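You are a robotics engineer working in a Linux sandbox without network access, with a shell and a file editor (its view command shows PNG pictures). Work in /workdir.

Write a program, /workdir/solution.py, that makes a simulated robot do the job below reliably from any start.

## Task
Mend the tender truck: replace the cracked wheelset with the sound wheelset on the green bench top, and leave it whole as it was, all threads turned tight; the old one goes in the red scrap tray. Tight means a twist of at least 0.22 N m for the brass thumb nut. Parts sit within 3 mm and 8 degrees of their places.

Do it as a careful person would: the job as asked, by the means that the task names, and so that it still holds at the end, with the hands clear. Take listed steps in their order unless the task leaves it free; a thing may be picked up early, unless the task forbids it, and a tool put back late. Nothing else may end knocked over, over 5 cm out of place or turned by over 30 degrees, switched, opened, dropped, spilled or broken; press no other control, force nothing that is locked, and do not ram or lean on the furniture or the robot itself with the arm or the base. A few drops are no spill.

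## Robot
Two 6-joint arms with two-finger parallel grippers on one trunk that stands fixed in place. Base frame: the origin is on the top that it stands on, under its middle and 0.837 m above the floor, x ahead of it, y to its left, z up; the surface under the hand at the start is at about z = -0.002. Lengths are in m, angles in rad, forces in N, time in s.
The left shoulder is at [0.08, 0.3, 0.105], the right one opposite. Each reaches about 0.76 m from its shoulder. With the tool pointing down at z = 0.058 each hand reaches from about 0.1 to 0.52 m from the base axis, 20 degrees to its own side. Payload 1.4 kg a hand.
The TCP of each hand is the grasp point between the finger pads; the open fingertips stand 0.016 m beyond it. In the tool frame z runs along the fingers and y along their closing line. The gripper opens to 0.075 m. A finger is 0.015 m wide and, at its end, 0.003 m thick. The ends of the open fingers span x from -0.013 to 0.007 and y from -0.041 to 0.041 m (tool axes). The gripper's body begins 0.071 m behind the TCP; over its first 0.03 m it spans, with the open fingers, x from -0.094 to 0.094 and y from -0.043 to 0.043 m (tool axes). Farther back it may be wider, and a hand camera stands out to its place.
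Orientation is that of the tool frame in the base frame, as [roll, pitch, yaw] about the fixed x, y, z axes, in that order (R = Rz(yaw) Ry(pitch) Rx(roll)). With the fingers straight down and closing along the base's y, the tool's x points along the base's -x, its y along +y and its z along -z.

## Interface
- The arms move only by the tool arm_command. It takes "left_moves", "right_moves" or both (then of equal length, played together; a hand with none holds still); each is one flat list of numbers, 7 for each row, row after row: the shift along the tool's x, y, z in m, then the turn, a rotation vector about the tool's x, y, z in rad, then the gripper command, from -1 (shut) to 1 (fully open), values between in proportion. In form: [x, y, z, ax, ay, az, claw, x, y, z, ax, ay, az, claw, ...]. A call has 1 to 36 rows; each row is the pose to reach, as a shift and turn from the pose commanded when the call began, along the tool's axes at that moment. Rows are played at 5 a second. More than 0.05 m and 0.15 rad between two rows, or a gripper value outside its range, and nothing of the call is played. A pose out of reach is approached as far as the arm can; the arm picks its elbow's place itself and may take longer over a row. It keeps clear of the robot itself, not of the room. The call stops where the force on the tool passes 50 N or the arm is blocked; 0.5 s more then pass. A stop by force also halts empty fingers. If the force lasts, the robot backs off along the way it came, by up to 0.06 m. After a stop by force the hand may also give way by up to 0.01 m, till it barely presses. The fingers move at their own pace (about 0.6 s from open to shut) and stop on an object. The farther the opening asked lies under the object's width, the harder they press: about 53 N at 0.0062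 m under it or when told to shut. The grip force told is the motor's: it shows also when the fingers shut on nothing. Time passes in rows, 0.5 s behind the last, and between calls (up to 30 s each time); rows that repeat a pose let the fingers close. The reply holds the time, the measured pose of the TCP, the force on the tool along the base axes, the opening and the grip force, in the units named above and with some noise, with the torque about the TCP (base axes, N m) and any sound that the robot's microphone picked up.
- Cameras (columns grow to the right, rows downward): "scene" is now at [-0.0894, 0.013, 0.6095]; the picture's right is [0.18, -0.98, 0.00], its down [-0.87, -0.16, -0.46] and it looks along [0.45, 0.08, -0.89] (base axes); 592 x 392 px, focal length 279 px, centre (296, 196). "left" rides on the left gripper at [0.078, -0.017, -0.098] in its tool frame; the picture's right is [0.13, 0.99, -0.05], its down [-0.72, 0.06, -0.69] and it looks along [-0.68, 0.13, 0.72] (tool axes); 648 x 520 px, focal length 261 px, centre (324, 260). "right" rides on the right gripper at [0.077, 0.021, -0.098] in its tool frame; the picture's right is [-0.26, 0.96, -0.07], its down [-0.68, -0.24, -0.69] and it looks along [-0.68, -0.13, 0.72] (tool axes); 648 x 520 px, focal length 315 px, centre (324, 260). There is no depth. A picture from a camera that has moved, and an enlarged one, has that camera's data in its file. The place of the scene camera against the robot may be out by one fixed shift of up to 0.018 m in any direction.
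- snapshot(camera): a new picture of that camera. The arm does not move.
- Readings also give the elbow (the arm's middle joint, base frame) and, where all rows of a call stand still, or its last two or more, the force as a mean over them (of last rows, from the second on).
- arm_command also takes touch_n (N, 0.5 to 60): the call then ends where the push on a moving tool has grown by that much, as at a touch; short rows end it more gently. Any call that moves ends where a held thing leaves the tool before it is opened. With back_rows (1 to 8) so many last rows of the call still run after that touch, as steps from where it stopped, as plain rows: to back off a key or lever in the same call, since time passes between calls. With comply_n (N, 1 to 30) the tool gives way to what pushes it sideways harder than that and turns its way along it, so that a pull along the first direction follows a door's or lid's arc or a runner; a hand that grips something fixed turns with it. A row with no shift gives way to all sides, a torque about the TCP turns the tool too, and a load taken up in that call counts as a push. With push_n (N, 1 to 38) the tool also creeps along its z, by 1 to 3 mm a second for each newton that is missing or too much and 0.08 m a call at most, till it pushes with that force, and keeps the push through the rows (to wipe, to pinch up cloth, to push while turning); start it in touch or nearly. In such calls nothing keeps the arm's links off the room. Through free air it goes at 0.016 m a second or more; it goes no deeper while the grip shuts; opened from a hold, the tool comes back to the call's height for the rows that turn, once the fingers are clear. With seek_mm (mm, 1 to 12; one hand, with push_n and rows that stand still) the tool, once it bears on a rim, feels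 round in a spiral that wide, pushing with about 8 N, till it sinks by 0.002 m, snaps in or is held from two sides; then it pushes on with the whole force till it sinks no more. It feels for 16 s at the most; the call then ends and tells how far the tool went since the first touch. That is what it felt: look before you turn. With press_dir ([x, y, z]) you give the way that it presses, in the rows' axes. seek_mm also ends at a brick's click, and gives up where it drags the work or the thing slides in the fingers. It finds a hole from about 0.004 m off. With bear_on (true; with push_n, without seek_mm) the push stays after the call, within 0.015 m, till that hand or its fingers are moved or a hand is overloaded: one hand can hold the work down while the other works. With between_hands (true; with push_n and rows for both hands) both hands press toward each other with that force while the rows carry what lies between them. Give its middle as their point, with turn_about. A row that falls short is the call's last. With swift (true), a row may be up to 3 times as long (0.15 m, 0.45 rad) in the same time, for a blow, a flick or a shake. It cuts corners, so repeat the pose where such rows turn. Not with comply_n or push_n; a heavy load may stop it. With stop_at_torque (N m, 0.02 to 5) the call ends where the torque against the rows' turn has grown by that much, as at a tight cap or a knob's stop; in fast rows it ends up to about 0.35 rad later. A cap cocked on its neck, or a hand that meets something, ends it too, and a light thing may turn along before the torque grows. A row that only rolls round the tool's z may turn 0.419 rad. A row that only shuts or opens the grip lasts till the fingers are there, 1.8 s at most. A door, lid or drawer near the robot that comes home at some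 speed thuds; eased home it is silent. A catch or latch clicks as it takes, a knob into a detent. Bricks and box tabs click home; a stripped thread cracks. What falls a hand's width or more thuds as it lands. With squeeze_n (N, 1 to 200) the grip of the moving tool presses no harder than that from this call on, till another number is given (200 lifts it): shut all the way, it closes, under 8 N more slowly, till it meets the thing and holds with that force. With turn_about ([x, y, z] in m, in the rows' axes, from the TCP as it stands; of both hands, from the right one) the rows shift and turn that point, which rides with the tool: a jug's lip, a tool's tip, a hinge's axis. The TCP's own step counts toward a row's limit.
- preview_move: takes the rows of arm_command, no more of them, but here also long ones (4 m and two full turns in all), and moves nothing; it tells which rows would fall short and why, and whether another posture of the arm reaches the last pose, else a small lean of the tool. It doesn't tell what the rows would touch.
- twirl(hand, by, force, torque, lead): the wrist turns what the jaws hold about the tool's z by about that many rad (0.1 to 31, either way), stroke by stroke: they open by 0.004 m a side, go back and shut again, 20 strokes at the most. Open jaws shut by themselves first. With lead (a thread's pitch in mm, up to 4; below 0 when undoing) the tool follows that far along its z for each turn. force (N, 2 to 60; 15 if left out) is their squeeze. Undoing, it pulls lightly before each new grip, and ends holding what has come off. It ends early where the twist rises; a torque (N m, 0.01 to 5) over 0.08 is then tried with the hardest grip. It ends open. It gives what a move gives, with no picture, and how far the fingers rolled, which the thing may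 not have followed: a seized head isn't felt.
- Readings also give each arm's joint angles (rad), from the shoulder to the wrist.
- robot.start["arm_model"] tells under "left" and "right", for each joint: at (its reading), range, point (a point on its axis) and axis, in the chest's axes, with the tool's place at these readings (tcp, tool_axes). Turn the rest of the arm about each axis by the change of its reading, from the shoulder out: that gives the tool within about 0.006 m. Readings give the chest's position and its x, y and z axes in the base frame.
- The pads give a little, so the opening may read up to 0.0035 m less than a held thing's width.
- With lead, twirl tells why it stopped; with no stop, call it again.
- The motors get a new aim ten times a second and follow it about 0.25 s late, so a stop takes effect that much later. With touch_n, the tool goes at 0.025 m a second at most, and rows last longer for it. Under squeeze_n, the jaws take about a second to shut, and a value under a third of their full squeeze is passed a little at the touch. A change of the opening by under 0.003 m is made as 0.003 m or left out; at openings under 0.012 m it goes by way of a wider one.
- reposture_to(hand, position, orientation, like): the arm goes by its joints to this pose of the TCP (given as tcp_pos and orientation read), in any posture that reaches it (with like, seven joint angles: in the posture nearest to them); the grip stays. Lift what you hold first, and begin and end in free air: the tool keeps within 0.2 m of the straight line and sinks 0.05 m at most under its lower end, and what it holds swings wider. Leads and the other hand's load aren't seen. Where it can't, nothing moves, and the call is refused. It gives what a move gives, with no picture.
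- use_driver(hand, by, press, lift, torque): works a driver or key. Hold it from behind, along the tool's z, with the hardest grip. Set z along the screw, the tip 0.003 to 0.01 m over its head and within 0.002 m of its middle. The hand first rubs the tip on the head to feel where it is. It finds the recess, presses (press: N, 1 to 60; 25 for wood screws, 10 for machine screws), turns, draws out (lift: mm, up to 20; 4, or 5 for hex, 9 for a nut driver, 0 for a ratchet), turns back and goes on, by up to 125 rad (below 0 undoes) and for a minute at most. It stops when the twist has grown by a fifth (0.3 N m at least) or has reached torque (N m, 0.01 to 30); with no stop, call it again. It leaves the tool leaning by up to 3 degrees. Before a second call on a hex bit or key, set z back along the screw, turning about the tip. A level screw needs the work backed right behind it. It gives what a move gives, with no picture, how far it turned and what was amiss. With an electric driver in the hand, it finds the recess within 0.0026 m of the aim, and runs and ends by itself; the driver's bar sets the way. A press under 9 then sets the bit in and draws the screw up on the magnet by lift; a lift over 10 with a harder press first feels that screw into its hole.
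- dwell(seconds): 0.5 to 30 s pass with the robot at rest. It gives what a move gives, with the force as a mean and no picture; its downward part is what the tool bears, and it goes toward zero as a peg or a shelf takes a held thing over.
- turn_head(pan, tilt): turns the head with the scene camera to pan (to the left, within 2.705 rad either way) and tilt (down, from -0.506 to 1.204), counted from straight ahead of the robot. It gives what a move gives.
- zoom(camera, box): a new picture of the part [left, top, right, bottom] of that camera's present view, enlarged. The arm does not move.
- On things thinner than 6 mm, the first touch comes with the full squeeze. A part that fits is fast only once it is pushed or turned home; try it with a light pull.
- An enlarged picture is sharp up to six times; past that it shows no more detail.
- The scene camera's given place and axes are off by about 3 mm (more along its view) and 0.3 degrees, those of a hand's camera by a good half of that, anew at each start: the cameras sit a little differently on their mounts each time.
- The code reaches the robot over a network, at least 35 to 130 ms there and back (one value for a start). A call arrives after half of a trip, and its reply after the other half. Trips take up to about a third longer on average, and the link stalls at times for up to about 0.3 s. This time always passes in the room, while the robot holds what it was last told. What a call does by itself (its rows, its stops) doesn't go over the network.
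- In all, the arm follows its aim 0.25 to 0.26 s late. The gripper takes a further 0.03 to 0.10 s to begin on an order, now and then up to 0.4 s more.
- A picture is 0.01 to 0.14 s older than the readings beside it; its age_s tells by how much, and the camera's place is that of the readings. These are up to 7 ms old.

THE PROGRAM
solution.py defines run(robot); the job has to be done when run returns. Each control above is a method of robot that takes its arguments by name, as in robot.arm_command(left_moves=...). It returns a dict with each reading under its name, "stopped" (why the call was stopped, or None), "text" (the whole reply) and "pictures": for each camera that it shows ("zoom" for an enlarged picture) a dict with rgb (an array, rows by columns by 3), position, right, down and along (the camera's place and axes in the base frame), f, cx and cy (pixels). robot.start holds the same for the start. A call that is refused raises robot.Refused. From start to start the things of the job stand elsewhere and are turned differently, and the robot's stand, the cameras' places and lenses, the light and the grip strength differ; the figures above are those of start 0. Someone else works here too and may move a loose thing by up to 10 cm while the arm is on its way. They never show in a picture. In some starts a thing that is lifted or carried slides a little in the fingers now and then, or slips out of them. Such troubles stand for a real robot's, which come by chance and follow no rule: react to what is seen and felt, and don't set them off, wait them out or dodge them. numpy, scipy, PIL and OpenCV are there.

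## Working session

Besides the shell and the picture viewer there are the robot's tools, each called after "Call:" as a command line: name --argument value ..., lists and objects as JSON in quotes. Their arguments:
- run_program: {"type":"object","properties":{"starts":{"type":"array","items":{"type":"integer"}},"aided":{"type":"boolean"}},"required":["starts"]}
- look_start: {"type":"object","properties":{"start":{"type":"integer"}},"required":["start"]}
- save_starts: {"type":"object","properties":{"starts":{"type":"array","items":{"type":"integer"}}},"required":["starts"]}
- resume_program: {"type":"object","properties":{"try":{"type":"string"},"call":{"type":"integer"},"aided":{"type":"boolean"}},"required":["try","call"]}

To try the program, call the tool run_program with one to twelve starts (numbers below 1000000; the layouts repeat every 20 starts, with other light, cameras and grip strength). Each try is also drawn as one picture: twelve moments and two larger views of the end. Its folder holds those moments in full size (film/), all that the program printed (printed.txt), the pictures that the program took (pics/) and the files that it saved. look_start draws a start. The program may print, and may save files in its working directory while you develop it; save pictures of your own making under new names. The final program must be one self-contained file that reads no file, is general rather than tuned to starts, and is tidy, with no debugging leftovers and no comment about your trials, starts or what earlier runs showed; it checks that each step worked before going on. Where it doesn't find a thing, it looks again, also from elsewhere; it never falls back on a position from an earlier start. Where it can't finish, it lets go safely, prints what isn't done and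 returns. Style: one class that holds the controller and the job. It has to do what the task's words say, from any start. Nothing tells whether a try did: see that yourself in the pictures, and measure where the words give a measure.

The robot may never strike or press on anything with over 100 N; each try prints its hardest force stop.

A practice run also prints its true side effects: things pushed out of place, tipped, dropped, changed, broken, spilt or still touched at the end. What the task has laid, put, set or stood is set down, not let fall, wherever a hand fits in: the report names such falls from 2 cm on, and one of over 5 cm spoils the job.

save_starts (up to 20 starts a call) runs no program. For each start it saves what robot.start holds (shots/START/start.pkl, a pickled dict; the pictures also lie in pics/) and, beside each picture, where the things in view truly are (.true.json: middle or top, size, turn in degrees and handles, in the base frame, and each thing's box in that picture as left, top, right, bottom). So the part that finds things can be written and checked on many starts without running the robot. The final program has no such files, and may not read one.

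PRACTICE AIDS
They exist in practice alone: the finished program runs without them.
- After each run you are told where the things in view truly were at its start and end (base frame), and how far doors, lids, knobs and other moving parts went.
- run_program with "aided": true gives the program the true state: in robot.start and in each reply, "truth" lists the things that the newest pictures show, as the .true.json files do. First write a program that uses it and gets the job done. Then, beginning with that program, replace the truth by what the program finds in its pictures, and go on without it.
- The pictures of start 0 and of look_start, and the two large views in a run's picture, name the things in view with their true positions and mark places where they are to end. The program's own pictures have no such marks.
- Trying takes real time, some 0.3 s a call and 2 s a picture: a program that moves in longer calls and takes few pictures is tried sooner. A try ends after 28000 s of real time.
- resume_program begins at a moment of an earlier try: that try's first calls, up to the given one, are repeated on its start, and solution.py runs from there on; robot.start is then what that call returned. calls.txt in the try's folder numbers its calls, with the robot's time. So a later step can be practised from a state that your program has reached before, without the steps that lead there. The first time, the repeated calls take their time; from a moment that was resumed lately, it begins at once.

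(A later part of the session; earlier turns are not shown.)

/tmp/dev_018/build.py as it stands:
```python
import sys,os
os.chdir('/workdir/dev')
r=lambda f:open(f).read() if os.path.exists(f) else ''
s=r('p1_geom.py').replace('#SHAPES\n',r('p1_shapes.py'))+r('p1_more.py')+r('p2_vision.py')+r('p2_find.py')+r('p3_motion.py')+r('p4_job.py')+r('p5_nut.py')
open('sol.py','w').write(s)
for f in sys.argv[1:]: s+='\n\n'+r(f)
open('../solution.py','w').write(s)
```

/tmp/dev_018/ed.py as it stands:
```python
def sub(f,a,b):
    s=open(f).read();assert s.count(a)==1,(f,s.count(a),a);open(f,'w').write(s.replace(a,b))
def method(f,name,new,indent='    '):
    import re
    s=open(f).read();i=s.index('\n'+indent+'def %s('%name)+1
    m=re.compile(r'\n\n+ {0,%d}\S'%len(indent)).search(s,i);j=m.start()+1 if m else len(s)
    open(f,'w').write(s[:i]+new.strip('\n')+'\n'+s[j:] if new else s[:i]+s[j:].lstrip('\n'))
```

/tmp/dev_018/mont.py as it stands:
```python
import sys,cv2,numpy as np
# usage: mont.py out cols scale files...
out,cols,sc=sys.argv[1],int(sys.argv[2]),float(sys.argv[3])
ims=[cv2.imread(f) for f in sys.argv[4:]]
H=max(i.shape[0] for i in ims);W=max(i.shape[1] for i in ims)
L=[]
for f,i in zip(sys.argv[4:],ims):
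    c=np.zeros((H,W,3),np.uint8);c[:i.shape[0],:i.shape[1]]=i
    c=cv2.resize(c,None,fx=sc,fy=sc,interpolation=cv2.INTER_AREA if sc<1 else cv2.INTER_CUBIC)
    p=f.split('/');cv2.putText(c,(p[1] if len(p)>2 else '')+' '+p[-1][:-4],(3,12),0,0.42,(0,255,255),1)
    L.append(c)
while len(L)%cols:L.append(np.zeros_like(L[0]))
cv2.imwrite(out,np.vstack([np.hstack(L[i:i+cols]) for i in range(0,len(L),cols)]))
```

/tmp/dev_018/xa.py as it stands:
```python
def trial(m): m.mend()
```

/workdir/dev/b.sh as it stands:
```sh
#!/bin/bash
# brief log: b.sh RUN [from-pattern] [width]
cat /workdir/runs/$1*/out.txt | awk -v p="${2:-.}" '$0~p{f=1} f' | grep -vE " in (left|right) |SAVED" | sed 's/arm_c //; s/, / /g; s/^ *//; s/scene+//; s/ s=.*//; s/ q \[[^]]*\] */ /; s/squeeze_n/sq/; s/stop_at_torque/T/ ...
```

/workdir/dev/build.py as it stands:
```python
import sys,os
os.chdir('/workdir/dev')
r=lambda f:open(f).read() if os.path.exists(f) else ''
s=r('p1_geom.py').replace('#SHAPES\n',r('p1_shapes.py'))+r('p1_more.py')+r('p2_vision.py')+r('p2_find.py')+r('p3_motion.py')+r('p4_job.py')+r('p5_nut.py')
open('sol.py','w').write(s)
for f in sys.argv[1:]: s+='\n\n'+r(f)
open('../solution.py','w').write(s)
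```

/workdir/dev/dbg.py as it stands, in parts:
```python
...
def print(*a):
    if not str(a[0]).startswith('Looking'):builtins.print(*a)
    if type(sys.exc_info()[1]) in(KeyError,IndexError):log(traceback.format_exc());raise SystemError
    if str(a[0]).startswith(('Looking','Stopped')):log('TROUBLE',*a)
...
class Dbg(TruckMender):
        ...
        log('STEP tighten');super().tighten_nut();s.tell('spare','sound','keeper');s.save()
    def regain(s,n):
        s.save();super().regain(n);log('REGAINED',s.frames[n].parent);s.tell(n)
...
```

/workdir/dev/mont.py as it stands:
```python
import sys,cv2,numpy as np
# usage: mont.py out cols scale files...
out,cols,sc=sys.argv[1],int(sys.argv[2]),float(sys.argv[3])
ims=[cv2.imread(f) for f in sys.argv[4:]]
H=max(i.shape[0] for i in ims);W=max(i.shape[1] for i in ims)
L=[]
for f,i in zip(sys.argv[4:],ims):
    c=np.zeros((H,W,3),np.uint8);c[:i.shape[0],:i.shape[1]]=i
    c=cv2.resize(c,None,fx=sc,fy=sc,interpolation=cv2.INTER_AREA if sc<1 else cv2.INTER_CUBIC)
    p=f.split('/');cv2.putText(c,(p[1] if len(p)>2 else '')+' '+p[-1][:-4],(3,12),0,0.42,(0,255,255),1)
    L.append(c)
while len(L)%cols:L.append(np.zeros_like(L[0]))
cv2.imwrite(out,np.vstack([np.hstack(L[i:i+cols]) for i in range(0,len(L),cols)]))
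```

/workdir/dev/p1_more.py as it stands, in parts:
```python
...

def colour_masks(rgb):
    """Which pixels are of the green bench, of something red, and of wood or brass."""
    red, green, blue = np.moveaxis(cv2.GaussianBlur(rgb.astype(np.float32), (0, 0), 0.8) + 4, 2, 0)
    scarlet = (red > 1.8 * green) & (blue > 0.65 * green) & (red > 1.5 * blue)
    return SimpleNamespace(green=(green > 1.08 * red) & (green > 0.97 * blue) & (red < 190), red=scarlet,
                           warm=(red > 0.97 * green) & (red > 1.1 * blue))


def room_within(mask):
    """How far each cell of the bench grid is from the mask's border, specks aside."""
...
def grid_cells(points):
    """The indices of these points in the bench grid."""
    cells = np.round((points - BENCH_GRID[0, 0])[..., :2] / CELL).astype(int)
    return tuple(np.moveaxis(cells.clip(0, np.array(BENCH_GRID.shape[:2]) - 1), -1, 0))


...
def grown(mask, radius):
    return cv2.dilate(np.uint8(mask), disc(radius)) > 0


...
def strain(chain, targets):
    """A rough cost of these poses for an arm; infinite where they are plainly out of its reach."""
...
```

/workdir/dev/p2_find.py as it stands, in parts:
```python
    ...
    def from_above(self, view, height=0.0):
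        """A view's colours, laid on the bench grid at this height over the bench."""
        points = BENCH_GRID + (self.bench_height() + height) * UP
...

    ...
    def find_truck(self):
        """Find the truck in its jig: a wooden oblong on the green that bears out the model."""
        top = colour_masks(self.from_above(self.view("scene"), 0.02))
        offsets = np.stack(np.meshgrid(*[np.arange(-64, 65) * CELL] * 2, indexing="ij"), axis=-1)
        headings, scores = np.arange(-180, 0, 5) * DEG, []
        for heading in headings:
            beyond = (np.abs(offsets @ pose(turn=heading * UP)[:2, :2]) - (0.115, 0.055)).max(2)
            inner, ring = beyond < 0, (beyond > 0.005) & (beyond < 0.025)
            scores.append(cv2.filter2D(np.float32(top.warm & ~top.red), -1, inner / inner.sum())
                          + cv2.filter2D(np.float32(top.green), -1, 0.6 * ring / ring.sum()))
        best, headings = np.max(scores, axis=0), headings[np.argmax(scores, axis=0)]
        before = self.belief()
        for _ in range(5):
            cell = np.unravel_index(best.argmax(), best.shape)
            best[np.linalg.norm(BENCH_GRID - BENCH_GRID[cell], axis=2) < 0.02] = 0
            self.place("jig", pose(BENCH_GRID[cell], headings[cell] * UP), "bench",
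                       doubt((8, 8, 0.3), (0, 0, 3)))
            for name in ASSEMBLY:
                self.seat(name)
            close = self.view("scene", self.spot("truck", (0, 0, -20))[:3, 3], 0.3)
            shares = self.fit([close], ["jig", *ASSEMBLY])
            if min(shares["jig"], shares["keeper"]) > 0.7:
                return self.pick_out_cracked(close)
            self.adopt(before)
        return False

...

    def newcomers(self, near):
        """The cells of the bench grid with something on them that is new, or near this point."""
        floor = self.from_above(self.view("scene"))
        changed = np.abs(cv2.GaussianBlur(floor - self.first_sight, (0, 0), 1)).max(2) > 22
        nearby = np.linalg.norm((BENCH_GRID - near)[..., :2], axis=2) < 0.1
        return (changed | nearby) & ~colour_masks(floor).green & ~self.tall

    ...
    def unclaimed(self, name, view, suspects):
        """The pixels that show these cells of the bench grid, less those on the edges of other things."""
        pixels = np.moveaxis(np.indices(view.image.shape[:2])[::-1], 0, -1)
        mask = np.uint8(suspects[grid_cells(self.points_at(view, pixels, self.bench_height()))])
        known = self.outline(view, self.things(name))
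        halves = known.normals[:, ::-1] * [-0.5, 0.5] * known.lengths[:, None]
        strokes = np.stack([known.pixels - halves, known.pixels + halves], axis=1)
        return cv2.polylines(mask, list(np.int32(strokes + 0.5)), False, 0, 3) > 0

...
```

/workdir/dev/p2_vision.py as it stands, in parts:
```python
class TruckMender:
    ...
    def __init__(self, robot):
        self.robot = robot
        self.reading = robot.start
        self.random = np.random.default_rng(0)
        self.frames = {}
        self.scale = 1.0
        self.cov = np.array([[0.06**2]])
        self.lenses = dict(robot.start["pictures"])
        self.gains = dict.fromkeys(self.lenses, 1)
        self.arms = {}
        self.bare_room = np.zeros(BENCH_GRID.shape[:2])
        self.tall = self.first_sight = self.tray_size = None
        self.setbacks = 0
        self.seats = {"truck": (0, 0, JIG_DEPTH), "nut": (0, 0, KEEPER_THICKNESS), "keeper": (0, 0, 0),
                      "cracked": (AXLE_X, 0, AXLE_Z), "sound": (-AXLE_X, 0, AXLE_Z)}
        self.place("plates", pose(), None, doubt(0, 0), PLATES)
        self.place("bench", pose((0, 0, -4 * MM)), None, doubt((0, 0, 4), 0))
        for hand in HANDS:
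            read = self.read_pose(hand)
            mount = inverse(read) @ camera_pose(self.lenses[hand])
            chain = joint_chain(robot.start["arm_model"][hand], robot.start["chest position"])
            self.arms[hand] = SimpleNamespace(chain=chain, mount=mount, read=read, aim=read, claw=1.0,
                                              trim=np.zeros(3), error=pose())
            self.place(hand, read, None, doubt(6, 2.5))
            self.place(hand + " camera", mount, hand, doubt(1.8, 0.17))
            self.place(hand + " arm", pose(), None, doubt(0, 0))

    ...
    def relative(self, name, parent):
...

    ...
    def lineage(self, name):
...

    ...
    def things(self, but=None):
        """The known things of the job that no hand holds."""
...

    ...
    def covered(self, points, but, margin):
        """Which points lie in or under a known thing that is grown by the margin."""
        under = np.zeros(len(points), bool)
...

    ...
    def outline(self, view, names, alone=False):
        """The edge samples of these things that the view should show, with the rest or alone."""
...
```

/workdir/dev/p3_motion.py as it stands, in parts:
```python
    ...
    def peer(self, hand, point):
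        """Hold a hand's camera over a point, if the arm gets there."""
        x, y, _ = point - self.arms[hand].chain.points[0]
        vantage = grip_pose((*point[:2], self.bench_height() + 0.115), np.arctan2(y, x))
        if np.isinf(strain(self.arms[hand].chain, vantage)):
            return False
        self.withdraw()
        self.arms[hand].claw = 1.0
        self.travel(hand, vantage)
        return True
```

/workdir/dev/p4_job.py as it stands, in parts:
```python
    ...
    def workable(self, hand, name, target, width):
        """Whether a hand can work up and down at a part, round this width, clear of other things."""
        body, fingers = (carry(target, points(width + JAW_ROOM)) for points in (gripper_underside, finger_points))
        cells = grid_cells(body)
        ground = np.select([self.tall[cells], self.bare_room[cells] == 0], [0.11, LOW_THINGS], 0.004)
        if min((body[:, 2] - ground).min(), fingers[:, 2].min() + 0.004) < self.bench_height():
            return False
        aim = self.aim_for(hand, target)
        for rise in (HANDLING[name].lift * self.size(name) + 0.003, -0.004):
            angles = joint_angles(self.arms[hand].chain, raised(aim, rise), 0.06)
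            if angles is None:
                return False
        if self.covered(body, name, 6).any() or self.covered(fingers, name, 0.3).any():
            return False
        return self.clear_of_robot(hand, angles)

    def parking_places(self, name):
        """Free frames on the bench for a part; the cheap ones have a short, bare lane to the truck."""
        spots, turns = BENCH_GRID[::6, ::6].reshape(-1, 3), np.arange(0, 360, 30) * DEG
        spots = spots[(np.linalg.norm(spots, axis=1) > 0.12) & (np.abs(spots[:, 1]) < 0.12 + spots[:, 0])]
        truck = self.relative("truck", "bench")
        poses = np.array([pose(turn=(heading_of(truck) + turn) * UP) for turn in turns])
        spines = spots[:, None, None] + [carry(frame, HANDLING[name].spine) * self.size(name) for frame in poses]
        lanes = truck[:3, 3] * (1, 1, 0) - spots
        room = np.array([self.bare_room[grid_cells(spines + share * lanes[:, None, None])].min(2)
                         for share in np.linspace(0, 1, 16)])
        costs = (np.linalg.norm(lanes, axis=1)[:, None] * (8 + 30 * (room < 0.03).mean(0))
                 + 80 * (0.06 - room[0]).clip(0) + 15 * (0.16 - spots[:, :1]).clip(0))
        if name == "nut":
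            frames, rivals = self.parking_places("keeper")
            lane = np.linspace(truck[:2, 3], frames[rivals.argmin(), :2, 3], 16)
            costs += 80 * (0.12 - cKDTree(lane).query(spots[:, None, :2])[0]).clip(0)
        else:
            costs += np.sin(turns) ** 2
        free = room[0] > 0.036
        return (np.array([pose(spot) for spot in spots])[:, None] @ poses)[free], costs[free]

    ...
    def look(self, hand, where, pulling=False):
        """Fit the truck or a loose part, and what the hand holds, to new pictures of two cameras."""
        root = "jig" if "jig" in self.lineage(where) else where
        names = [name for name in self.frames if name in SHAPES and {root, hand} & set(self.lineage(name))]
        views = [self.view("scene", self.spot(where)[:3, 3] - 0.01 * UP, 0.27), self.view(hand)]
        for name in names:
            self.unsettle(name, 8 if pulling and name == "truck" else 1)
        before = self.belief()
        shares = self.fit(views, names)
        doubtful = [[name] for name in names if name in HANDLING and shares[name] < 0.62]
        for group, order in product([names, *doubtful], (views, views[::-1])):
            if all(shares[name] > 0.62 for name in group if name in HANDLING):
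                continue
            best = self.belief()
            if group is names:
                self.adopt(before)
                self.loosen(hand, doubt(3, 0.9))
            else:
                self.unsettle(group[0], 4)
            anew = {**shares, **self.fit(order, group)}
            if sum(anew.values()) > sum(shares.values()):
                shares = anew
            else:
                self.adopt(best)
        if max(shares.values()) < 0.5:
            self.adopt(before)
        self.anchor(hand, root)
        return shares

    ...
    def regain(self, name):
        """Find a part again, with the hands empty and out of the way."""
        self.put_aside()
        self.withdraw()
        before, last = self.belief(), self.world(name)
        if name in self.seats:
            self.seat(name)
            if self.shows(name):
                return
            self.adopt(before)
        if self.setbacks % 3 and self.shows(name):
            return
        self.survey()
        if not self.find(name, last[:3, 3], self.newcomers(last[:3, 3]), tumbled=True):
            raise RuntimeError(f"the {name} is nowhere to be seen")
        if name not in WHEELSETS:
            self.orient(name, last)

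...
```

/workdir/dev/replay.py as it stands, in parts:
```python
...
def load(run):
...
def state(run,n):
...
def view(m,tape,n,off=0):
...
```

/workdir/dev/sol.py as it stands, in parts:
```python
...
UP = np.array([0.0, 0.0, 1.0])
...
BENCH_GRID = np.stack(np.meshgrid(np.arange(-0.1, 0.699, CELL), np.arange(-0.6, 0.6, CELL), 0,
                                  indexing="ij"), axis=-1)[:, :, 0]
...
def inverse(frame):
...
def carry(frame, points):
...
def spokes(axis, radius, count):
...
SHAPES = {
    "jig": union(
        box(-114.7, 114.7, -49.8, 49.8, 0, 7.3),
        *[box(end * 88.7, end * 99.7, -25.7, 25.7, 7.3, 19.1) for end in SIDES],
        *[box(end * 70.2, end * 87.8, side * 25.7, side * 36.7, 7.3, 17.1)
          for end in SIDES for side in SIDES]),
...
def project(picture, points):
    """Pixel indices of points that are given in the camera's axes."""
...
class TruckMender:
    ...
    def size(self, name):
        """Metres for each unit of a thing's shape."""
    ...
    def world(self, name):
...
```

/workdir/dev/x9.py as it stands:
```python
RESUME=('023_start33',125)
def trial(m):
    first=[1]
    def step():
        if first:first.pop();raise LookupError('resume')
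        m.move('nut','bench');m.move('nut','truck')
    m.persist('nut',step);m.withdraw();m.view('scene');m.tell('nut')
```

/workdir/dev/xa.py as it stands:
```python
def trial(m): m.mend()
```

```bash
cd /workdir/dev && ./b.sh 025 . 160 | grep -vE "^fit" | awk '/TROUBLE/{c++} c<4' | head -90;  ./b.sh 025 . 130 | grep -E "TROUBLE|PLAN|stopped" | tail -22
```

```text
TROUBLE Looking again: resume.
126 212s r n21 aim[264.9 -317.0 183.3]  at [264.8 -316.6 182.0] F [-0.8 0.3 -1.8] gap 42.1 0.1 
hunt@131 scene nut 0.74 [192.0 -111.3 85.5] 82.8
hunt@132 scene nut 0.71 [179.3 -110.4 76.1] 33.7
hunt@133 scene nut 0.71 [178.1 -110.1 78.2] 33.2
hunt@134 scene nut 0.29 [227.2 -11.9 47.3] 81.0
hunt@135 scene nut 0.71 [179.0 -110.6 76.3] 33.1
hunt@136 scene nut 0.58 [188.9 -114.6 58.9] 21.0
hunt@137 scene nut 0.71 [150.0 -27.5 90.2] 112.1
hunt@138 scene nut 0.71 [174.1 -108.5 86.5] 95.2
hunt@141 scene nut 0.19 [451.3 -405.5 -2.8] 0.3
hunt@141 scene nut 0.74 [470.7 -400.9 -14.4] 46.7
143 315s l n32 aim[212.0 -84.8 132.9]  at [213.0 -82.0 133.3] F [-0.5 3.3 -1.9] gap 75.0 0.1 
hunt@144 left nut 0.22 [193.8 -110.3 59.0] 68.1
145 328s l n32 aim[275.0 323.9 185.6]  at [274.4 323.0 185.0] F [-1.5 -0.8 -1.2] gap 75.0 0.1 
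146 333s r n19 aim[201.8 -89.7 130.6]  at [201.8 -90.6 129.3] F [-2.3 -1.8 -0.5] gap 75.0 0.0 
hunt@147 right nut 0.18 [192.2 -107.2 55.5] 65.6
REGAINED None
nut [19.8 -10.8 26.8] [82.2 -6.0 -3.0] | true [0.184 -0.111 0.08] -98.0 90 err [0.2 1.0 6.5]
STEP nut bench
152 345s r n19 aim[264.9 -317.0 183.3]  at [264.5 -316.5 181.8] F [-0.8 0.4 0.4] gap 75.0 0.0 
PLAN nut bench right tips [-2.4 0.0 9.7] head -180.0 tilt 54.0 goal [320.0 30.0 -0.6] -93.3 0.7s 23
177 357s r n36 aim[155.8 -110.2 142.7]  at [155.9 -111.5 143.0] F [0.7 1.9 1.1] gap 42.0 0.1 
178 358s r n2 aim[152.7 -104.3 135.8]  at [153.2 -104.9 137.2] F [0.8 0.0 1.2] gap 42.0 0.1 
nut [-32.6 -23.7 33.1] [85.6 -5.5 -0.7] | true [0.184 -0.111 0.08] -98.0 90 err [-10.5 57.7 12.5]
TROUBLE Looking again: the nut lies otherwise than it seemed.
181 366s r n36 aim[258.6 -305.2 180.7]  at [256.7 -305.4 179.3] F [-2.3 -0.1 -3.1] gap 42.0 0.1 
182 368s r n3 aim[264.9 -317.0 183.3]  at [264.2 -316.7 182.4] F [-0.9 0.3 -2.0] gap 42.0 0.1 
hunt@187 scene nut 0.70 [178.0 -110.1 78.5] 33.3
hunt@188 scene nut 0.78 [151.2 -28.1 87.3] 112.0
hunt@189 scene nut 0.60 [141.8 -34.0 67.5] 62.7
hunt@190 scene nut 0.71 [179.6 -110.4 75.7] 34.9
hunt@191 scene nut 0.67 [147.8 -32.2 94.7] 111.9
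hunt@192 scene nut 0.59 [190.6 -108.7 68.7] 27.1
hunt@193 scene nut 0.53 [215.3 -9.5 67.7] 75.8
hunt@194 scene nut 0.72 [174.1 -108.5 86.4] 95.5
hunt@195 scene nut 0.58 [194.3 -111.0 65.2] 40.9
hunt@198 scene nut 0.18 [451.8 -406.3 -2.6] 0.1
hunt@198 scene nut 0.70 [439.1 -382.4 30.7] 133.2
199 483s l n30 aim[188.6 -48.4 132.8]  at [188.8 -46.7 133.7] F [-0.5 2.5 -2.1] gap 75.0 0.0 
hunt@200 left nut 0.75 [200.1 -113.5 74.8] 90.3
201 502s l n30 aim[274.9 323.9 185.8]  at [273.6 324.2 185.5] F [-2.6 -2.3 -2.4] gap 75.0 0.1 
202 507s r n22 aim[178.5 -53.3 130.4]  at [178.1 -56.4 128.8] F [-0.5 -1.6 -0.7] gap 75.0 0.1 
hunt@203 right nut 0.85 [173.6 -79.1 63.0] 98.7
REGAINED None
nut [-9.2 -29.8 6.2] [98.3 0.4 1.2] | true [0.184 -0.111 0.08] -98.0 90 err [-18.3 32.2 -18.2]
STEP nut bench
208 525s r n22 aim[264.9 -317.0 183.3]  at [263.7 -317.7 181.8] F [0.6 1.5 -1.2] gap 75.0 0.1 
PLAN nut bench left tips [-2.4 0.0 9.7] head -180.0 tilt 54.0 goal [80.0 90.0 -0.8] 146.7 0.7s 32
242 537s l n33 aim[132.3 -71.2 103.9]  at [141.7 -50.9 127.0] F [1.1 1.5 3.0] gap 42.0 0.1 ["left hand out of reach approached as far as the arm can: row 31 (ro
TROUBLE Looking again: the left hand was held up on its way.
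243 544s l n31 aim[274.9 323.9 185.8]  at [272.2 322.9 176.4] F [-1.8 -1.8 -0.4] gap 42.0 0.0 
hunt@247 scene nut 0.60 [179.8 -109.7 77.9] 4.4
hunt@248 scene nut 0.64 [180.7 -110.9 73.4] 32.1
hunt@249 scene nut 0.68 [180.2 -110.7 74.2] 33.3
hunt@250 scene nut 0.68 [174.6 -108.8 85.4] 95.3
hunt@251 scene nut 0.72 [184.9 -112.8 65.5] 34.3
hunt@252 scene nut 0.37 [160.4 -24.5 76.3] 27.3
hunt@253 scene nut 0.68 [173.6 -108.2 87.6] 95.4
hunt@254 scene nut 0.40 [227.0 -6.1 50.1] 110.6
hunt@255 scene nut 0.51 [157.3 -14.9 78.8] 73.7
hunt@258 scene nut 0.05 [407.2 -375.2 -3.1] 0.0
hunt@258 scene nut 0.30 [418.9 -360.7 42.8] 45.5
259 645s l n32 aim[180.8 -73.1 132.8]  at [178.6 -73.3 125.6] F [0.1 3.1 -1.6] gap 75.0 0.1 
hunt@260 left nut 0.37 [209.2 -135.5 59.5] 89.1
261 658s l n32 aim[274.9 323.9 185.8]  at [272.4 321.2 176.1] F [-1.1 -0.1 -0.5] gap 75.0 0.1 
262 663s r n21 aim[170.7 -78.1 130.4]  at [170.6 -80.1 129.9] F [0.1 -1.6 -1.3] gap 75.0 0.1 
hunt@263 right nut 0.79 [158.3 -27.8 41.3] 97.7
REGAINED None
nut [-56.0 -46.9 -13.9] [-4.1 -130.1 114.0] | true [0.184 -0.111 0.08] -98.0 90 err [-33.5 84.7 -39.8]
STEP nut bench
268 680s r n21 aim[264.9 -317.0 183.3]  at [264.9 -317.4 182.1] F [-1.1 0.3 -1.8] gap 75.0 0.1 
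PLAN nut bench right tips [-4.7 0.0 9.7] head -180.0 tilt 98.0 goal [320.0 30.0 7.7] -93.3 0.7s 33
303 695s r n36 aim[175.1 -95.0 126.3]  at [175.6 -96.4 126.2] F [-0.6 -0.1 -0.2] gap 42.0 0.1 
304 698s r n13 aim[146.9 -25.1 93.8]  at [148.4 -24.6 94.9] F [0.1 0.4 1.5] gap 42.0 0.0 
nut [-58.6 -46.1 -13.6] [-13.3 -125.6 107.4] | true [0.184 -0.111 0.08] -98.0 90 err [-32.0 88.7 -39.6]
307 700s r n2 aim[161.5 -20.8 76.2]  at [161.5 -19.5 78.2] F [-0.2 -1.1 0.8] gap 42.0 0.0 
nut [-58.9 -46.2 -13.1] [-13.6 -125.3 107.3] | true [0.184 -0.111 0.081] -98.0 90 err [-32.2 89.1 -40.1]
310 703s r n10 aim[162.0 -19.4 58.4]  at [161.5 -19.6 57.3] F [-1.1 -0.6 -1.2] gap 42.0 0.1 
nut [-63.5 -29.5 -14.2] [-20.1 -124.9 106.6] | true [0.184 -0.111 0.081] -98.0 90 err [-13.8 93.4 -41.3]
313 706s r n9 aim[166.8 -15.9 54.4]  at [165.3 -15.8 53.4] F [-0.6 0.5 1.2] gap 42.0 0.1 
nut [-63.5 -29.5 -14.2] [-20.1 -124.9 106.6] | true [0.184 -0.111 0.081] -98.0 90 err [-13.8 93.4 -41.3]
TROUBLE Looking again: the nut lies otherwise than it seemed.
PLAN nut bench left tips [-2.4 0.0 9.7] head -180.0 tilt 54.0 goal [80.0 90.0 -0.8] 146.7 0.7s 32
TROUBLE Looking again: the left hand was held up on its way.
PLAN nut bench right tips [-4.7 0.0 9.7] head -180.0 tilt 98.0 goal [320.0 30.0 7.7] -93.3 0.7s 33
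TROUBLE Looking again: the nut is not where it was.
PLAN nut bench left tips [-3.3 0.0 9.7] head -180.0 tilt 66.0 goal [320.0 45.0 1.1] 56.7 0.6s 32
TROUBLE Looking again: the left hand was held up on its way.
PLAN nut bench right tips [-4.7 0.0 9.7] head -180.0 tilt 82.0 goal [320.0 30.0 4.7] -93.3 0.5s 34
TROUBLE Looking again: the nut lies otherwise than it seemed.
PLAN nut bench left tips [-5.4 0.0 9.7] head -180.0 tilt 90.0 goal [320.0 45.0 6.5] 56.7 1.4s 57
TROUBLE Looking again: the nut lies otherwise than it seemed.
PLAN nut bench right tips [-4.0 0.0 9.7] head -180.0 tilt 74.0 goal [320.0 30.0 3.7] -93.3 0.5s 21
TROUBLE Looking again: the nut lies otherwise than it seemed.
PLAN nut bench right tips [-2.4 0.0 9.7] head 0.0 tilt 54.0 goal [20.0 -135.0 0.3] 26.7 0.8s 30
PLAN nut truck right tips [0.0 0.0 5.8] head 30.0 tilt 24.0 goal [204.0 -90.5 75.5] 26.7 0.5s 54
TROUBLE Looking again: the nut is not where it was.
PLAN none nut
TROUBLE Looking again: no hand could move the nut from where it was.
PLAN nut bench right tips [-4.0 0.0 9.6] head 0.0 tilt 106.0 goal [350.0 -165.0 11.8] 86.6 0.3s 3
TROUBLE Looking again: the nut lies otherwise than it seemed.
848 2052s r n17 aim[461.2 -360.6 124.3]  at [432.1 -349.1 152.5] F [-0.8 0.2 1.7] gap 75.0 0.1 stopped in row 17 (right hand): the
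TROUBLE Looking again: the right hand was held up on its way.
```

```bash
cd /workdir/runs/025_start33 && python3 ../../dev/mont.py /tmp/a.png 3 0.65 f131_h.jpg f137_h.jpg f141_h.jpg f144_h.jpg f147_h.jpg f180_*r.jpg; ls f180*; cd ../../dev; ./b.sh 025 "^178 " 160 | head -8
```

```text
f180_0s.jpg
f180_1r.jpg
178 358s r n2 aim[152.7 -104.3 135.8]  at [153.2 -104.9 137.2] F [0.8 0.0 1.2] gap 42.0 0.1 
fit@180 right nut=0.55
fit@180 right nut=0.68
nut [-32.6 -23.7 33.1] [85.6 -5.5 -0.7] | true [0.184 -0.111 0.08] -98.0 90 err [-10.5 57.7 12.5]
TROUBLE Looking again: the nut lies otherwise than it seemed.
181 366s r n36 aim[258.6 -305.2 180.7]  at [256.7 -305.4 179.3] F [-2.3 -0.1 -3.1] gap 42.0 0.1 
182 368s r n3 aim[264.9 -317.0 183.3]  at [264.2 -316.7 182.4] F [-0.9 0.3 -2.0] gap 42.0 0.1 
fit@183 scene nut=0.24
```

View /tmp/a.png

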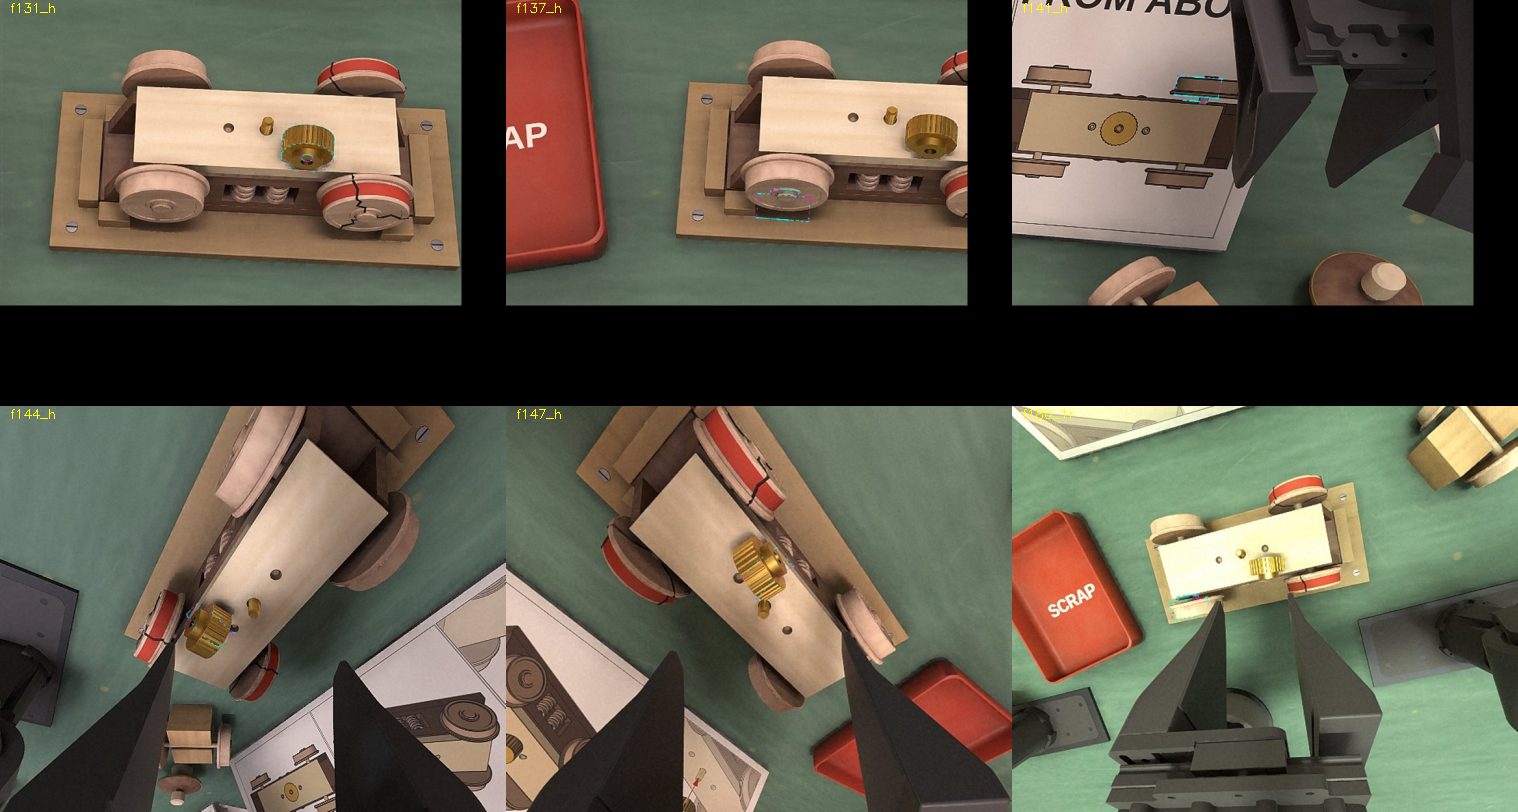

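```bash
cd /workdir/dev && python3 build.py dbg.py x9.py && cat > t15.py <<'E'
exec(open('/workdir/dev/replay.py').read())
import re
Dbg.DRAW=False;log=lambda *a:None
def ratio(m,v,name,pts):
    P=carry(m.world(name),pts*m.size(name));px=np.round(project(v.picture,carry(inverse(m.world(v.eye)),P))).astype(int).clip(0,np.array(v.image.shape[1::-1])-1)
    c=v.image[px[:,1],px[:,0]]+4;return '%.2f/%.2f'%(np.median(c[:,2]/c[:,1]),np.median(c[:,1]/c[:,0]))
N=np.vstack([spokes(UP,r,12)+z*UP for r in(5,9) for z in(6,12)]);J=np.array([(x,-46,7.3) for x in range(-30,30,3)]+[(108,y,7.3) for y in range(-20,20,3)])
for d in sorted(glob.glob('/workdir/runs/023_*')+glob.glob('/workdir/runs/017_*')):
    run=os.path.basename(d);L=open(d+'/out.txt').read()
    if 'STEP keeper bench' not in L:continue
    T=load(run);sv=[int(x) for x in re.findall(r'SAVED (\d+)',L.split('STEP keeper bench')[0])]
    out=[run]
    for st in (sv[0],sv[-1]):
        m=state(run,st)
        for n in ([12] if st==sv[0] else [st-1,st]):
            n=max(k for k in range(n+1) if T[k][0] in('zoom','snapshot'))
            v=view(m,T,n);out+=[v.camera[0],ratio(m,v,'nut',N)]+(['jig',ratio(m,v,'jig',J)] if st==sv[0] else [])
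    builtins.print(*out)
E
OMP_NUM_THREADS=1 python3 t15.py
```

```text
017_start10 s 0.47/0.76 jig 0.80/0.76 s 0.57/0.86 l 0.44/0.72
017_start12 s 0.45/0.82 jig 0.80/0.89 s 1.03/1.02 l 0.43/0.84
017_start13 s 0.41/0.80 jig 0.73/0.95 s 1.03/1.02 r 0.36/0.76
017_start14 s 0.36/0.77 jig 0.89/0.77 s 0.92/1.02 l 0.37/0.79
017_start15 s 0.42/0.79 jig 0.78/0.83 s 1.03/1.02 l 0.45/0.79
017_start16 s 0.42/0.78 jig 0.76/0.86 s 1.04/1.02 r 0.37/0.69
017_start18 s 0.46/0.79 jig 0.87/0.85 s 0.42/0.79 l 0.44/0.76
017_start2 s 0.48/0.81 jig 0.79/0.82 s 1.03/1.02 r 0.34/0.68
017_start6 s 0.54/0.77 jig 0.70/0.89 s 0.96/1.14 r 0.44/0.72
017_start7 s 0.50/0.81 jig 0.78/0.84 s 1.03/1.02 l 0.43/0.83
017_start8 s 0.41/0.79 jig 0.87/0.78 s 1.02/1.00 l 0.42/0.82
017_start9 s 0.39/0.76 jig 0.65/0.83 s 1.03/1.02 r 0.34/0.72
023_start22 s 0.48/0.77 jig 0.80/0.87 s 1.03/1.02 r 0.37/0.74
023_start26 s 0.48/0.75 jig 0.88/0.84 s 0.95/1.02 r 0.32/0.66
023_start27 s 0.40/0.83 jig 0.83/0.83 s 0.40/0.83 l 0.35/0.80
023_start29 s 0.47/0.79 jig 0.72/0.81 s 1.02/1.03 r 0.35/0.75
023_start30 s 0.43/0.77 jig 0.73/0.85 s 1.03/1.00 l 0.50/0.89
023_start32 s 0.39/0.76 jig 0.76/0.87 s 0.38/0.76 l 0.45/0.75
023_start34 s 0.42/0.77 jig 0.76/0.87 s 0.37/0.81 l 0.41/0.70
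023_start37 s 0.40/0.77 jig 0.76/0.91 s 0.37/0.78 r 0.35/0.76
023_start38 s 0.36/0.74 jig 0.98/0.76 s 1.05/1.01 l 0.36/0.72
023_start39 s 0.54/0.74 jig 0.81/0.84 s 0.62/0.81 r 0.37/0.69
023_start43 s 0.49/0.76 jig 0.83/0.82 s 0.48/0.76 r 0.46/0.75
```

```bash
cd /workdir/dev && python3 - <<'E'
from ed import *
method('p1_more.py','colour_masks','''
def colour_masks(rgb):
    """Which pixels are of the green bench, of something red, of wood or brass, and of brass alone."""
    red, green, blue = np.moveaxis(cv2.GaussianBlur(rgb.astype(np.float32), (0, 0), 0.8) + 4, 2, 0)
    return SimpleNamespace(green=(green > 1.08 * red) & (green > 0.97 * blue) & (red < 190),
                           red=(red > 1.8 * green) & (blue > 0.65 * green) & (red > 1.5 * blue),
                           warm=(red > 0.97 * green) & (red > 1.1 * blue),
                           brass=(blue < 0.7 * green - 10) & (green > 0.62 * red) & (green < red))
''','')
method('p2_find.py','newcomers','''
    def newcomers(self, name, near):
        """The cells of the bench grid where a part may be: what is on them is new, or near this point."""
        floor = self.from_above(self.view("scene"))
        changed = np.abs(cv2.GaussianBlur(floor - self.first_sight, (0, 0), 1)).max(2) > 22
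        nearby = np.linalg.norm((BENCH_GRID - near)[..., :2], axis=2) < 0.1
        colours = colour_masks(floor)
        alike = grown(colours.brass, 0.005) if name == "nut" else ~colours.green
        return (changed | nearby) & alike & ~grown(self.tall, 0.02)
''')
sub('p2_find.py','''        known = self.outline(view, self.things(name))
''','''        if name == "nut":
            mask &= cv2.dilate(np.uint8(colour_masks(view.image).brass), np.ones((13, 13), np.uint8))
        known = self.outline(view, self.things(name))
''')
sub('p4_job.py','self.newcomers(last[:3, 3])','self.newcomers(name, last[:3, 3])')
sub('p4_job.py','''        names = [name for name in self.frames if name in SHAPES and {root, hand} & set(self.lineage(name))]
''','''        on_jig = (np.abs(self.relative(where, "jig")[:2, 3]) < (0.125, 0.06)).all()
        roots = {hand, root, "jig"} if on_jig else {hand, root}
        names = [name for name in self.frames if name in SHAPES and roots & set(self.lineage(name))]
''')
sub('p4_job.py','''        if self.covered(body, name, 6).any() or self.covered(fingers, name, 0.3).any():
''','''        if (self.covered(body, name, 6).any() or self.covered(fingers, name, 0.3).any()
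                or self.tall[grid_cells(fingers)].any()):
''')
sub('p3_motion.py','if np.isinf(strain(self.arms[hand].chain, vantage)):','if np.isinf(strain(self.arms[hand].chain, vantage)) or grown(self.tall, 0.05)[grid_cells(point)]:')
sub('p2_vision.py','''        self.tall = self.first_sight = self.tray_size = None
''','''        self.tall = self.bare_room > 0
        self.first_sight = self.tray_size = None
''')
E
python3 build.py dbg.py x9.py; cat > t16.py <<'E'
exec(open('/workdir/dev/replay.py').read())
import re
Dbg.DRAW=False;log=lambda *a:None;ims=[]
for run in '017_start6 017_start9 023_start39 023_start30 023_start26 023_start43'.split():
    L=open('/workdir/runs/%s/out.txt'%run).read()
    T=load(run);sv=[int(x) for x in re.findall(r'SAVED (\d+)',L.split('STEP keeper bench')[0])]
    m=state(run,sv[-1])
    for n in (max(k for k in range(13) if T[k][0]=='snapshot'),sv[1]-1,sv[1],sv[-1]):
        v=view(m,T,n);im=v.picture['rgb'][...,::-1].copy();im[colour_masks(v.image).brass]=(255,0,255);ims.append(cv2.resize(im,(300,200),interpolation=cv2.INTER_AREA))
cv2.imwrite('/tmp/a.png',np.vstack([np.hstack(ims[i:i+4]) for i in range(0,len(ims),4)]))
E
OMP_NUM_THREADS=1 python3 t16.py
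```

```text
(no output)
```

View /tmp/a.png

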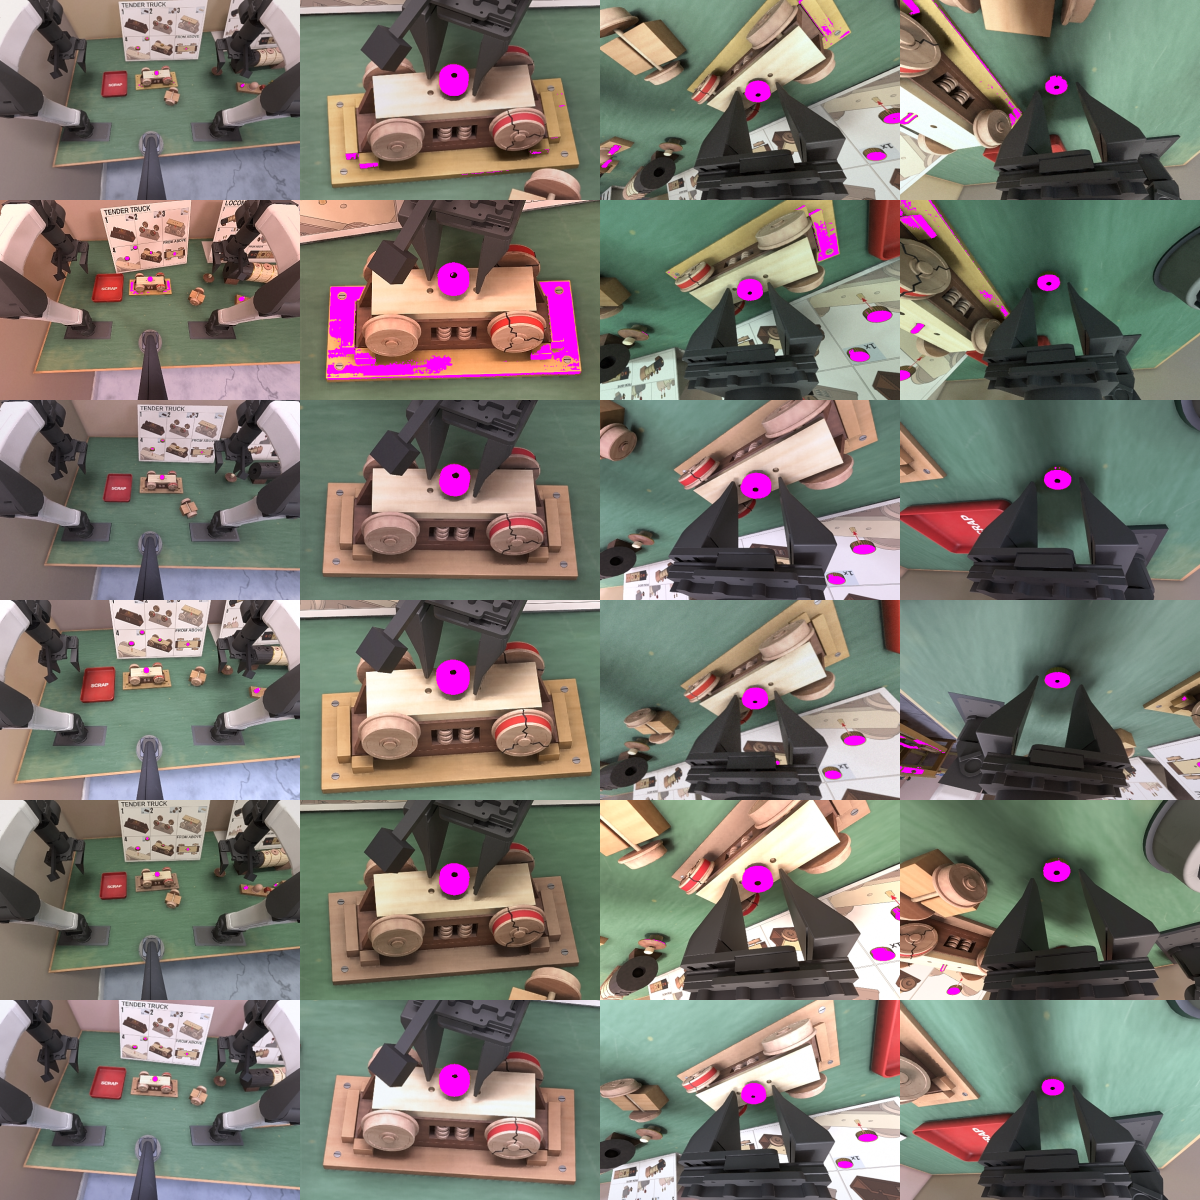

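```bash
cd /workdir/dev && sed -i 's/np.ones((13, 13), np.uint8))/np.ones((25, 25), np.uint8))/' p2_find.py && sed -i 's/    def regain(s,n):/    def regain(s,n):\n        if RESUME and s.setbacks>5:raise SystemError/' dbg.py && python3 build.py dbg.py x9.py
```

```text
(no output)
```

Call:
resume_program --try "023_start33" --call 125 --aided true

```text
start 33: the program ran to its end; ended at 392 s after 160 calls; force stops 0; side effects: none; picture: runs/026_start33/film.png
truly, at the start (base frame, m): sound wheelset middle [0.207, -0.032, 0.051], turned -93.0 degrees; sound wheelset middle [0.253, -0.319, 0.028], turned -63.0 degrees; maple keeper plate middle [0.204, -0.09, 0.062], turned -93.0 degrees; brass thumb nut middle [0.204, -0.09, 0.075], turned -93.0 degrees; cracked wheelset middle [0.2, -0.148, 0.051], turned -93.0 degrees; red scrap tray top [0.223, 0.16, 0.001], turned -81.0 degrees; notched wheelset holder middle [0.254, -0.319, 0.015], turned -63.0 degrees; round smokebox front middle [0.285, -0.446, 0.023], turned -85.0 degrees; tender truck leaflet middle [0.464, -0.151, 0.154], turned -96.0 degrees; red scrap tray middle [0.223, 0.16, 0.011], turned -81.0 degrees; walnut tender truck middle [0.204, -0.09, 0.041], turned -93.0 degrees; brass bell middle [0.038, -0.618, 0.028], turned -99.0 degrees
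truly, at the end (base frame, m): sound wheelset middle [0.208, -0.033, 0.051], turned -93.0 degrees; sound wheelset middle [0.253, -0.319, 0.028], turned -63.0 degrees; maple keeper plate middle [0.204, -0.091, 0.062], turned -93.0 degrees; brass thumb nut middle [0.204, -0.091, 0.081], turned -122.0 degrees; cracked wheelset middle [0.202, -0.148, 0.051], turned -93.0 degrees; red scrap tray top [0.223, 0.16, 0.001], turned -81.0 degrees; notched wheelset holder middle [0.254, -0.319, 0.015], turned -63.0 degrees; round smokebox front middle [0.285, -0.446, 0.023], turned -85.0 degrees; red scrap tray middle [0.223, 0.16, 0.011], turned -81.0 degrees; tender truck leaflet middle [0.464, -0.151, 0.154], turned -96.0 degrees; walnut tender truck middle [0.204, -0.091, 0.041], turned -93.0 degrees; brass bell middle [0.038, -0.618, 0.028], turned -99.0 degrees; tall oak dome middle [0.029, -0.676, 0.033], turned -99.0 degrees
```

```bash
cd /workdir/dev && ./b.sh 026 . 140 | awk '/TROUBLE/{c++} c<4' | head -70;  ./b.sh 026 . 130 | grep -E "TROUBLE|PLAN|stopped" | tail -12
```

```text
TROUBLE Looking again: resume.
126 212s r n21 aim[264.9 -317.0 183.3]  at [264.9 -316.7 182.4] F [-0.7 1.7 -0.5] gap 42.1 0.0 
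fit@127 scene nut=0.19
fit@128 scene nut=0.18
hunt@131 scene nut 0.73 [201.7 -115.6 67.7] 85.2
132 226s l n32 aim[212.0 -84.8 132.9]  at [212.6 -82.0 133.4] F [-0.1 2.6 -0.5] gap 75.0 0.1 
hunt@133 left nut 0.71 [195.0 -109.7 83.2] 83.2
134 241s l n32 aim[275.0 323.9 185.6]  at [274.3 324.3 185.4] F [-1.2 -0.4 -0.7] gap 75.0 0.1 
135 246s r n19 aim[201.8 -89.7 130.6]  at [201.1 -92.0 129.2] F [-0.2 -0.6 -0.2] gap 75.0 0.2 
hunt@136 right nut 0.30 [187.3 -111.3 55.1] 34.5
fit@137 scene nut=0.63
fit@138 scene nut=0.60
fit@139 scene nut=0.60
fit@140 scene nut=0.59
REGAINED None
nut [15.1 -25.8 26.9] [-90.5 37.1 19.0] | true [0.184 -0.111 0.08] -98.0 90 err [0.0 3.8 4.5]
STEP nut bench
141 254s r n19 aim[264.9 -317.0 183.3]  at [265.2 -316.5 182.2] F [1.7 0.8 0.8] gap 75.0 0.1 
PLAN nut bench right tips [-3.3 0.0 9.7] head -180.0 tilt 66.0 goal [320.0 30.0 1.3] -93.3 0.4s 20
163 262s r n18 aim[210.2 -112.8 131.6]  at [210.2 -113.7 133.7] F [-1.0 -0.3 -0.5] gap 42.0 0.0 
fit@165 right jig=0.94 truck=0.69 nut=0.44 keeper=0.96 cracked=0.74 sound=0.80
fit@165 right jig=0.94 truck=0.70 nut=0.41 keeper=0.96 cracked=0.74 sound=0.80
fit@165 right+scene jig=0.94 truck=0.64 nut=0.43 keeper=0.96 cracked=0.74 sound=0.79
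fit@165 right nut=0.66
nut [19.1 -24.8 22.3] [-90.5 34.5 21.8] | true [0.184 -0.111 0.08] -98.0 90 err [-0.0 0.3 1.7]
166 266s r n2 aim[202.2 -112.0 113.6]  at [203.1 -111.3 116.7] F [-0.5 -1.4 0.4] gap 42.0 0.1 
fit@168 right jig=0.92 truck=0.66 nut=0.61 keeper=0.95 cracked=0.76 sound=0.80
fit@168 right jig=0.92 truck=0.66 nut=0.62 keeper=0.95 cracked=0.76 sound=0.80
nut [19.1 -24.6 21.9] [-89.6 34.0 22.1] | true [0.184 -0.111 0.08] -98.0 90 err [0.2 0.3 1.5]
169 271s r n10 aim[192.8 -109.9 96.7]  at [192.4 -110.3 96.7] F [-0.9 -0.9 -1.0] gap 42.0 0.1 
fit@171 right jig=0.92 truck=0.62 nut=0.62 keeper=0.95 cracked=0.74 sound=0.79
nut [19.0 -25.0 22.8] [-89.6 34.4 21.6] | true [0.184 -0.111 0.081] -98.0 90 err [-0.1 0.3 1.2]
172 274s r n1 aim[192.8 -109.9 96.7] {'sq': 200} at [192.6 -110.0 96.5] F [-0.2 -0.4 0.7] gap 26.0 57.9 
173 276s r n4 aim[192.8 -109.9 107.2]  at [193.5 -109.5 103.6] F [-0.7 -0.6 -1.2] gap 26.0 58.3 
fit@175 right jig=0.93 truck=0.69 nut=0.56 keeper=0.96 cracked=0.73 sound=0.78
fit@175 right jig=0.93 truck=0.71 nut=0.55 keeper=0.96 cracked=0.72 sound=0.78
fit@175 right+scene jig=0.93 truck=0.68 nut=0.57 keeper=0.96 cracked=0.73 sound=0.79
fit@175 right nut=0.58
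fit@175 right+scene nut=0.51
nut [18.4 -24.0 28.8] [-78.8 -69.2 -72.3] | true [0.185 -0.11 0.087] -98.0 90 err [-0.0 -0.3 1.7]
176 286s r n30 aim[318.8 30.2 41.7]  at [320.0 28.9 43.2] F [-0.4 -0.5 1.7] gap 26.0 58.0 
fit@178 right nut=0.49
fit@178 right nut=0.48
fit@178 right+scene nut=0.48
fit@178 right nut=0.63
179 288s r n2 aim[317.9 30.1 32.1]  at [316.9 27.8 30.6] F [-5.5 -3.8 -1.2] gap 26.0 58.2 
180 288s r n1 aim[317.9 30.1 29.1]  at [317.4 28.0 28.8] F [0.2 -1.0 0.2] gap 26.0 57.8 
181 289s r n1 aim[317.9 30.1 26.1]  at [318.7 29.6 27.7] F [0.9 -0.3 0.5] gap 26.0 58.0 
182 290s r n1 aim[317.9 30.1 23.1]  at [317.8 29.8 24.1] F [-0.4 -0.6 0.1] gap 26.0 58.1 
183 291s r n1 aim[317.9 30.1 20.1]  at [318.8 31.0 23.9] F [0.8 0.5 1.2] gap 26.0 58.0 
184 292s r n1 aim[317.9 30.1 17.1]  at [320.2 32.3 23.7] F [0.4 0.3 2.0] gap 26.0 58.3 
185 293s r n1 aim[320.2 32.3 23.7]  at [320.1 32.6 24.1] F [-0.7 -1.8 0.2] gap 26.0 57.7 
186 294s r n1 aim[320.2 32.3 23.7] {'sq': 200} at [320.7 32.1 24.0] F [-0.5 0.5 -0.4] gap 41.0 0.1 
187 296s r n5 aim[320.4 19.5 45.2]  at [319.2 19.5 40.2] F [-0.8 -0.7 -1.6] gap 41.0 0.0 
fit@189 right nut=0.23
fit@189 right nut=0.24
fit@189 right+scene nut=0.20
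fit@189 right nut=0.35
fit@189 right+scene nut=0.38
nut [-118.8 101.3 -52.0] [-0.2 -30.0 0.1] | true [0.32 0.022 0.005] -85.0 0 err [0.2 12.0 5.4]
TROUBLE Looking again: the nut is not where it was.
190 304s r n30 aim[267.2 -316.3 185.0]  at [266.8 -315.2 184.0] F [-1.1 1.0 -2.4] gap 41.0 0.0 
fit@191 scene nut=0.12
fit@192 scene nut=0.17
hunt@195 scene nut 0.88 [319.3 21.8 -0.6] 0.2
hunt@195 scene nut 0.92 [325.8 22.1 -9.8] 2.1
fit@196 scene nut=0.53
fit@197 scene nut=0.52
fit@198 scene nut=0.87
fit@199 scene nut=0.89
TROUBLE Looking again: resume.
PLAN nut bench right tips [-3.3 0.0 9.7] head -180.0 tilt 66.0 goal [320.0 30.0 1.3] -93.3 0.4s 20
TROUBLE Looking again: the nut is not where it was.
PLAN nut bench right tips [0.0 0.0 4.4] head 90.0 tilt 8.0 goal [305.0 -105.0 -0.7] -3.4 0.3s 12
PLAN nut truck right tips [0.0 0.0 4.4] head 90.0 tilt 8.0 goal [203.9 -90.6 75.6] -33.4 0.2s 10
```

```bash
cd /workdir/dev && python3 build.py dbg.py xa.py
```

```text
(no output)
```

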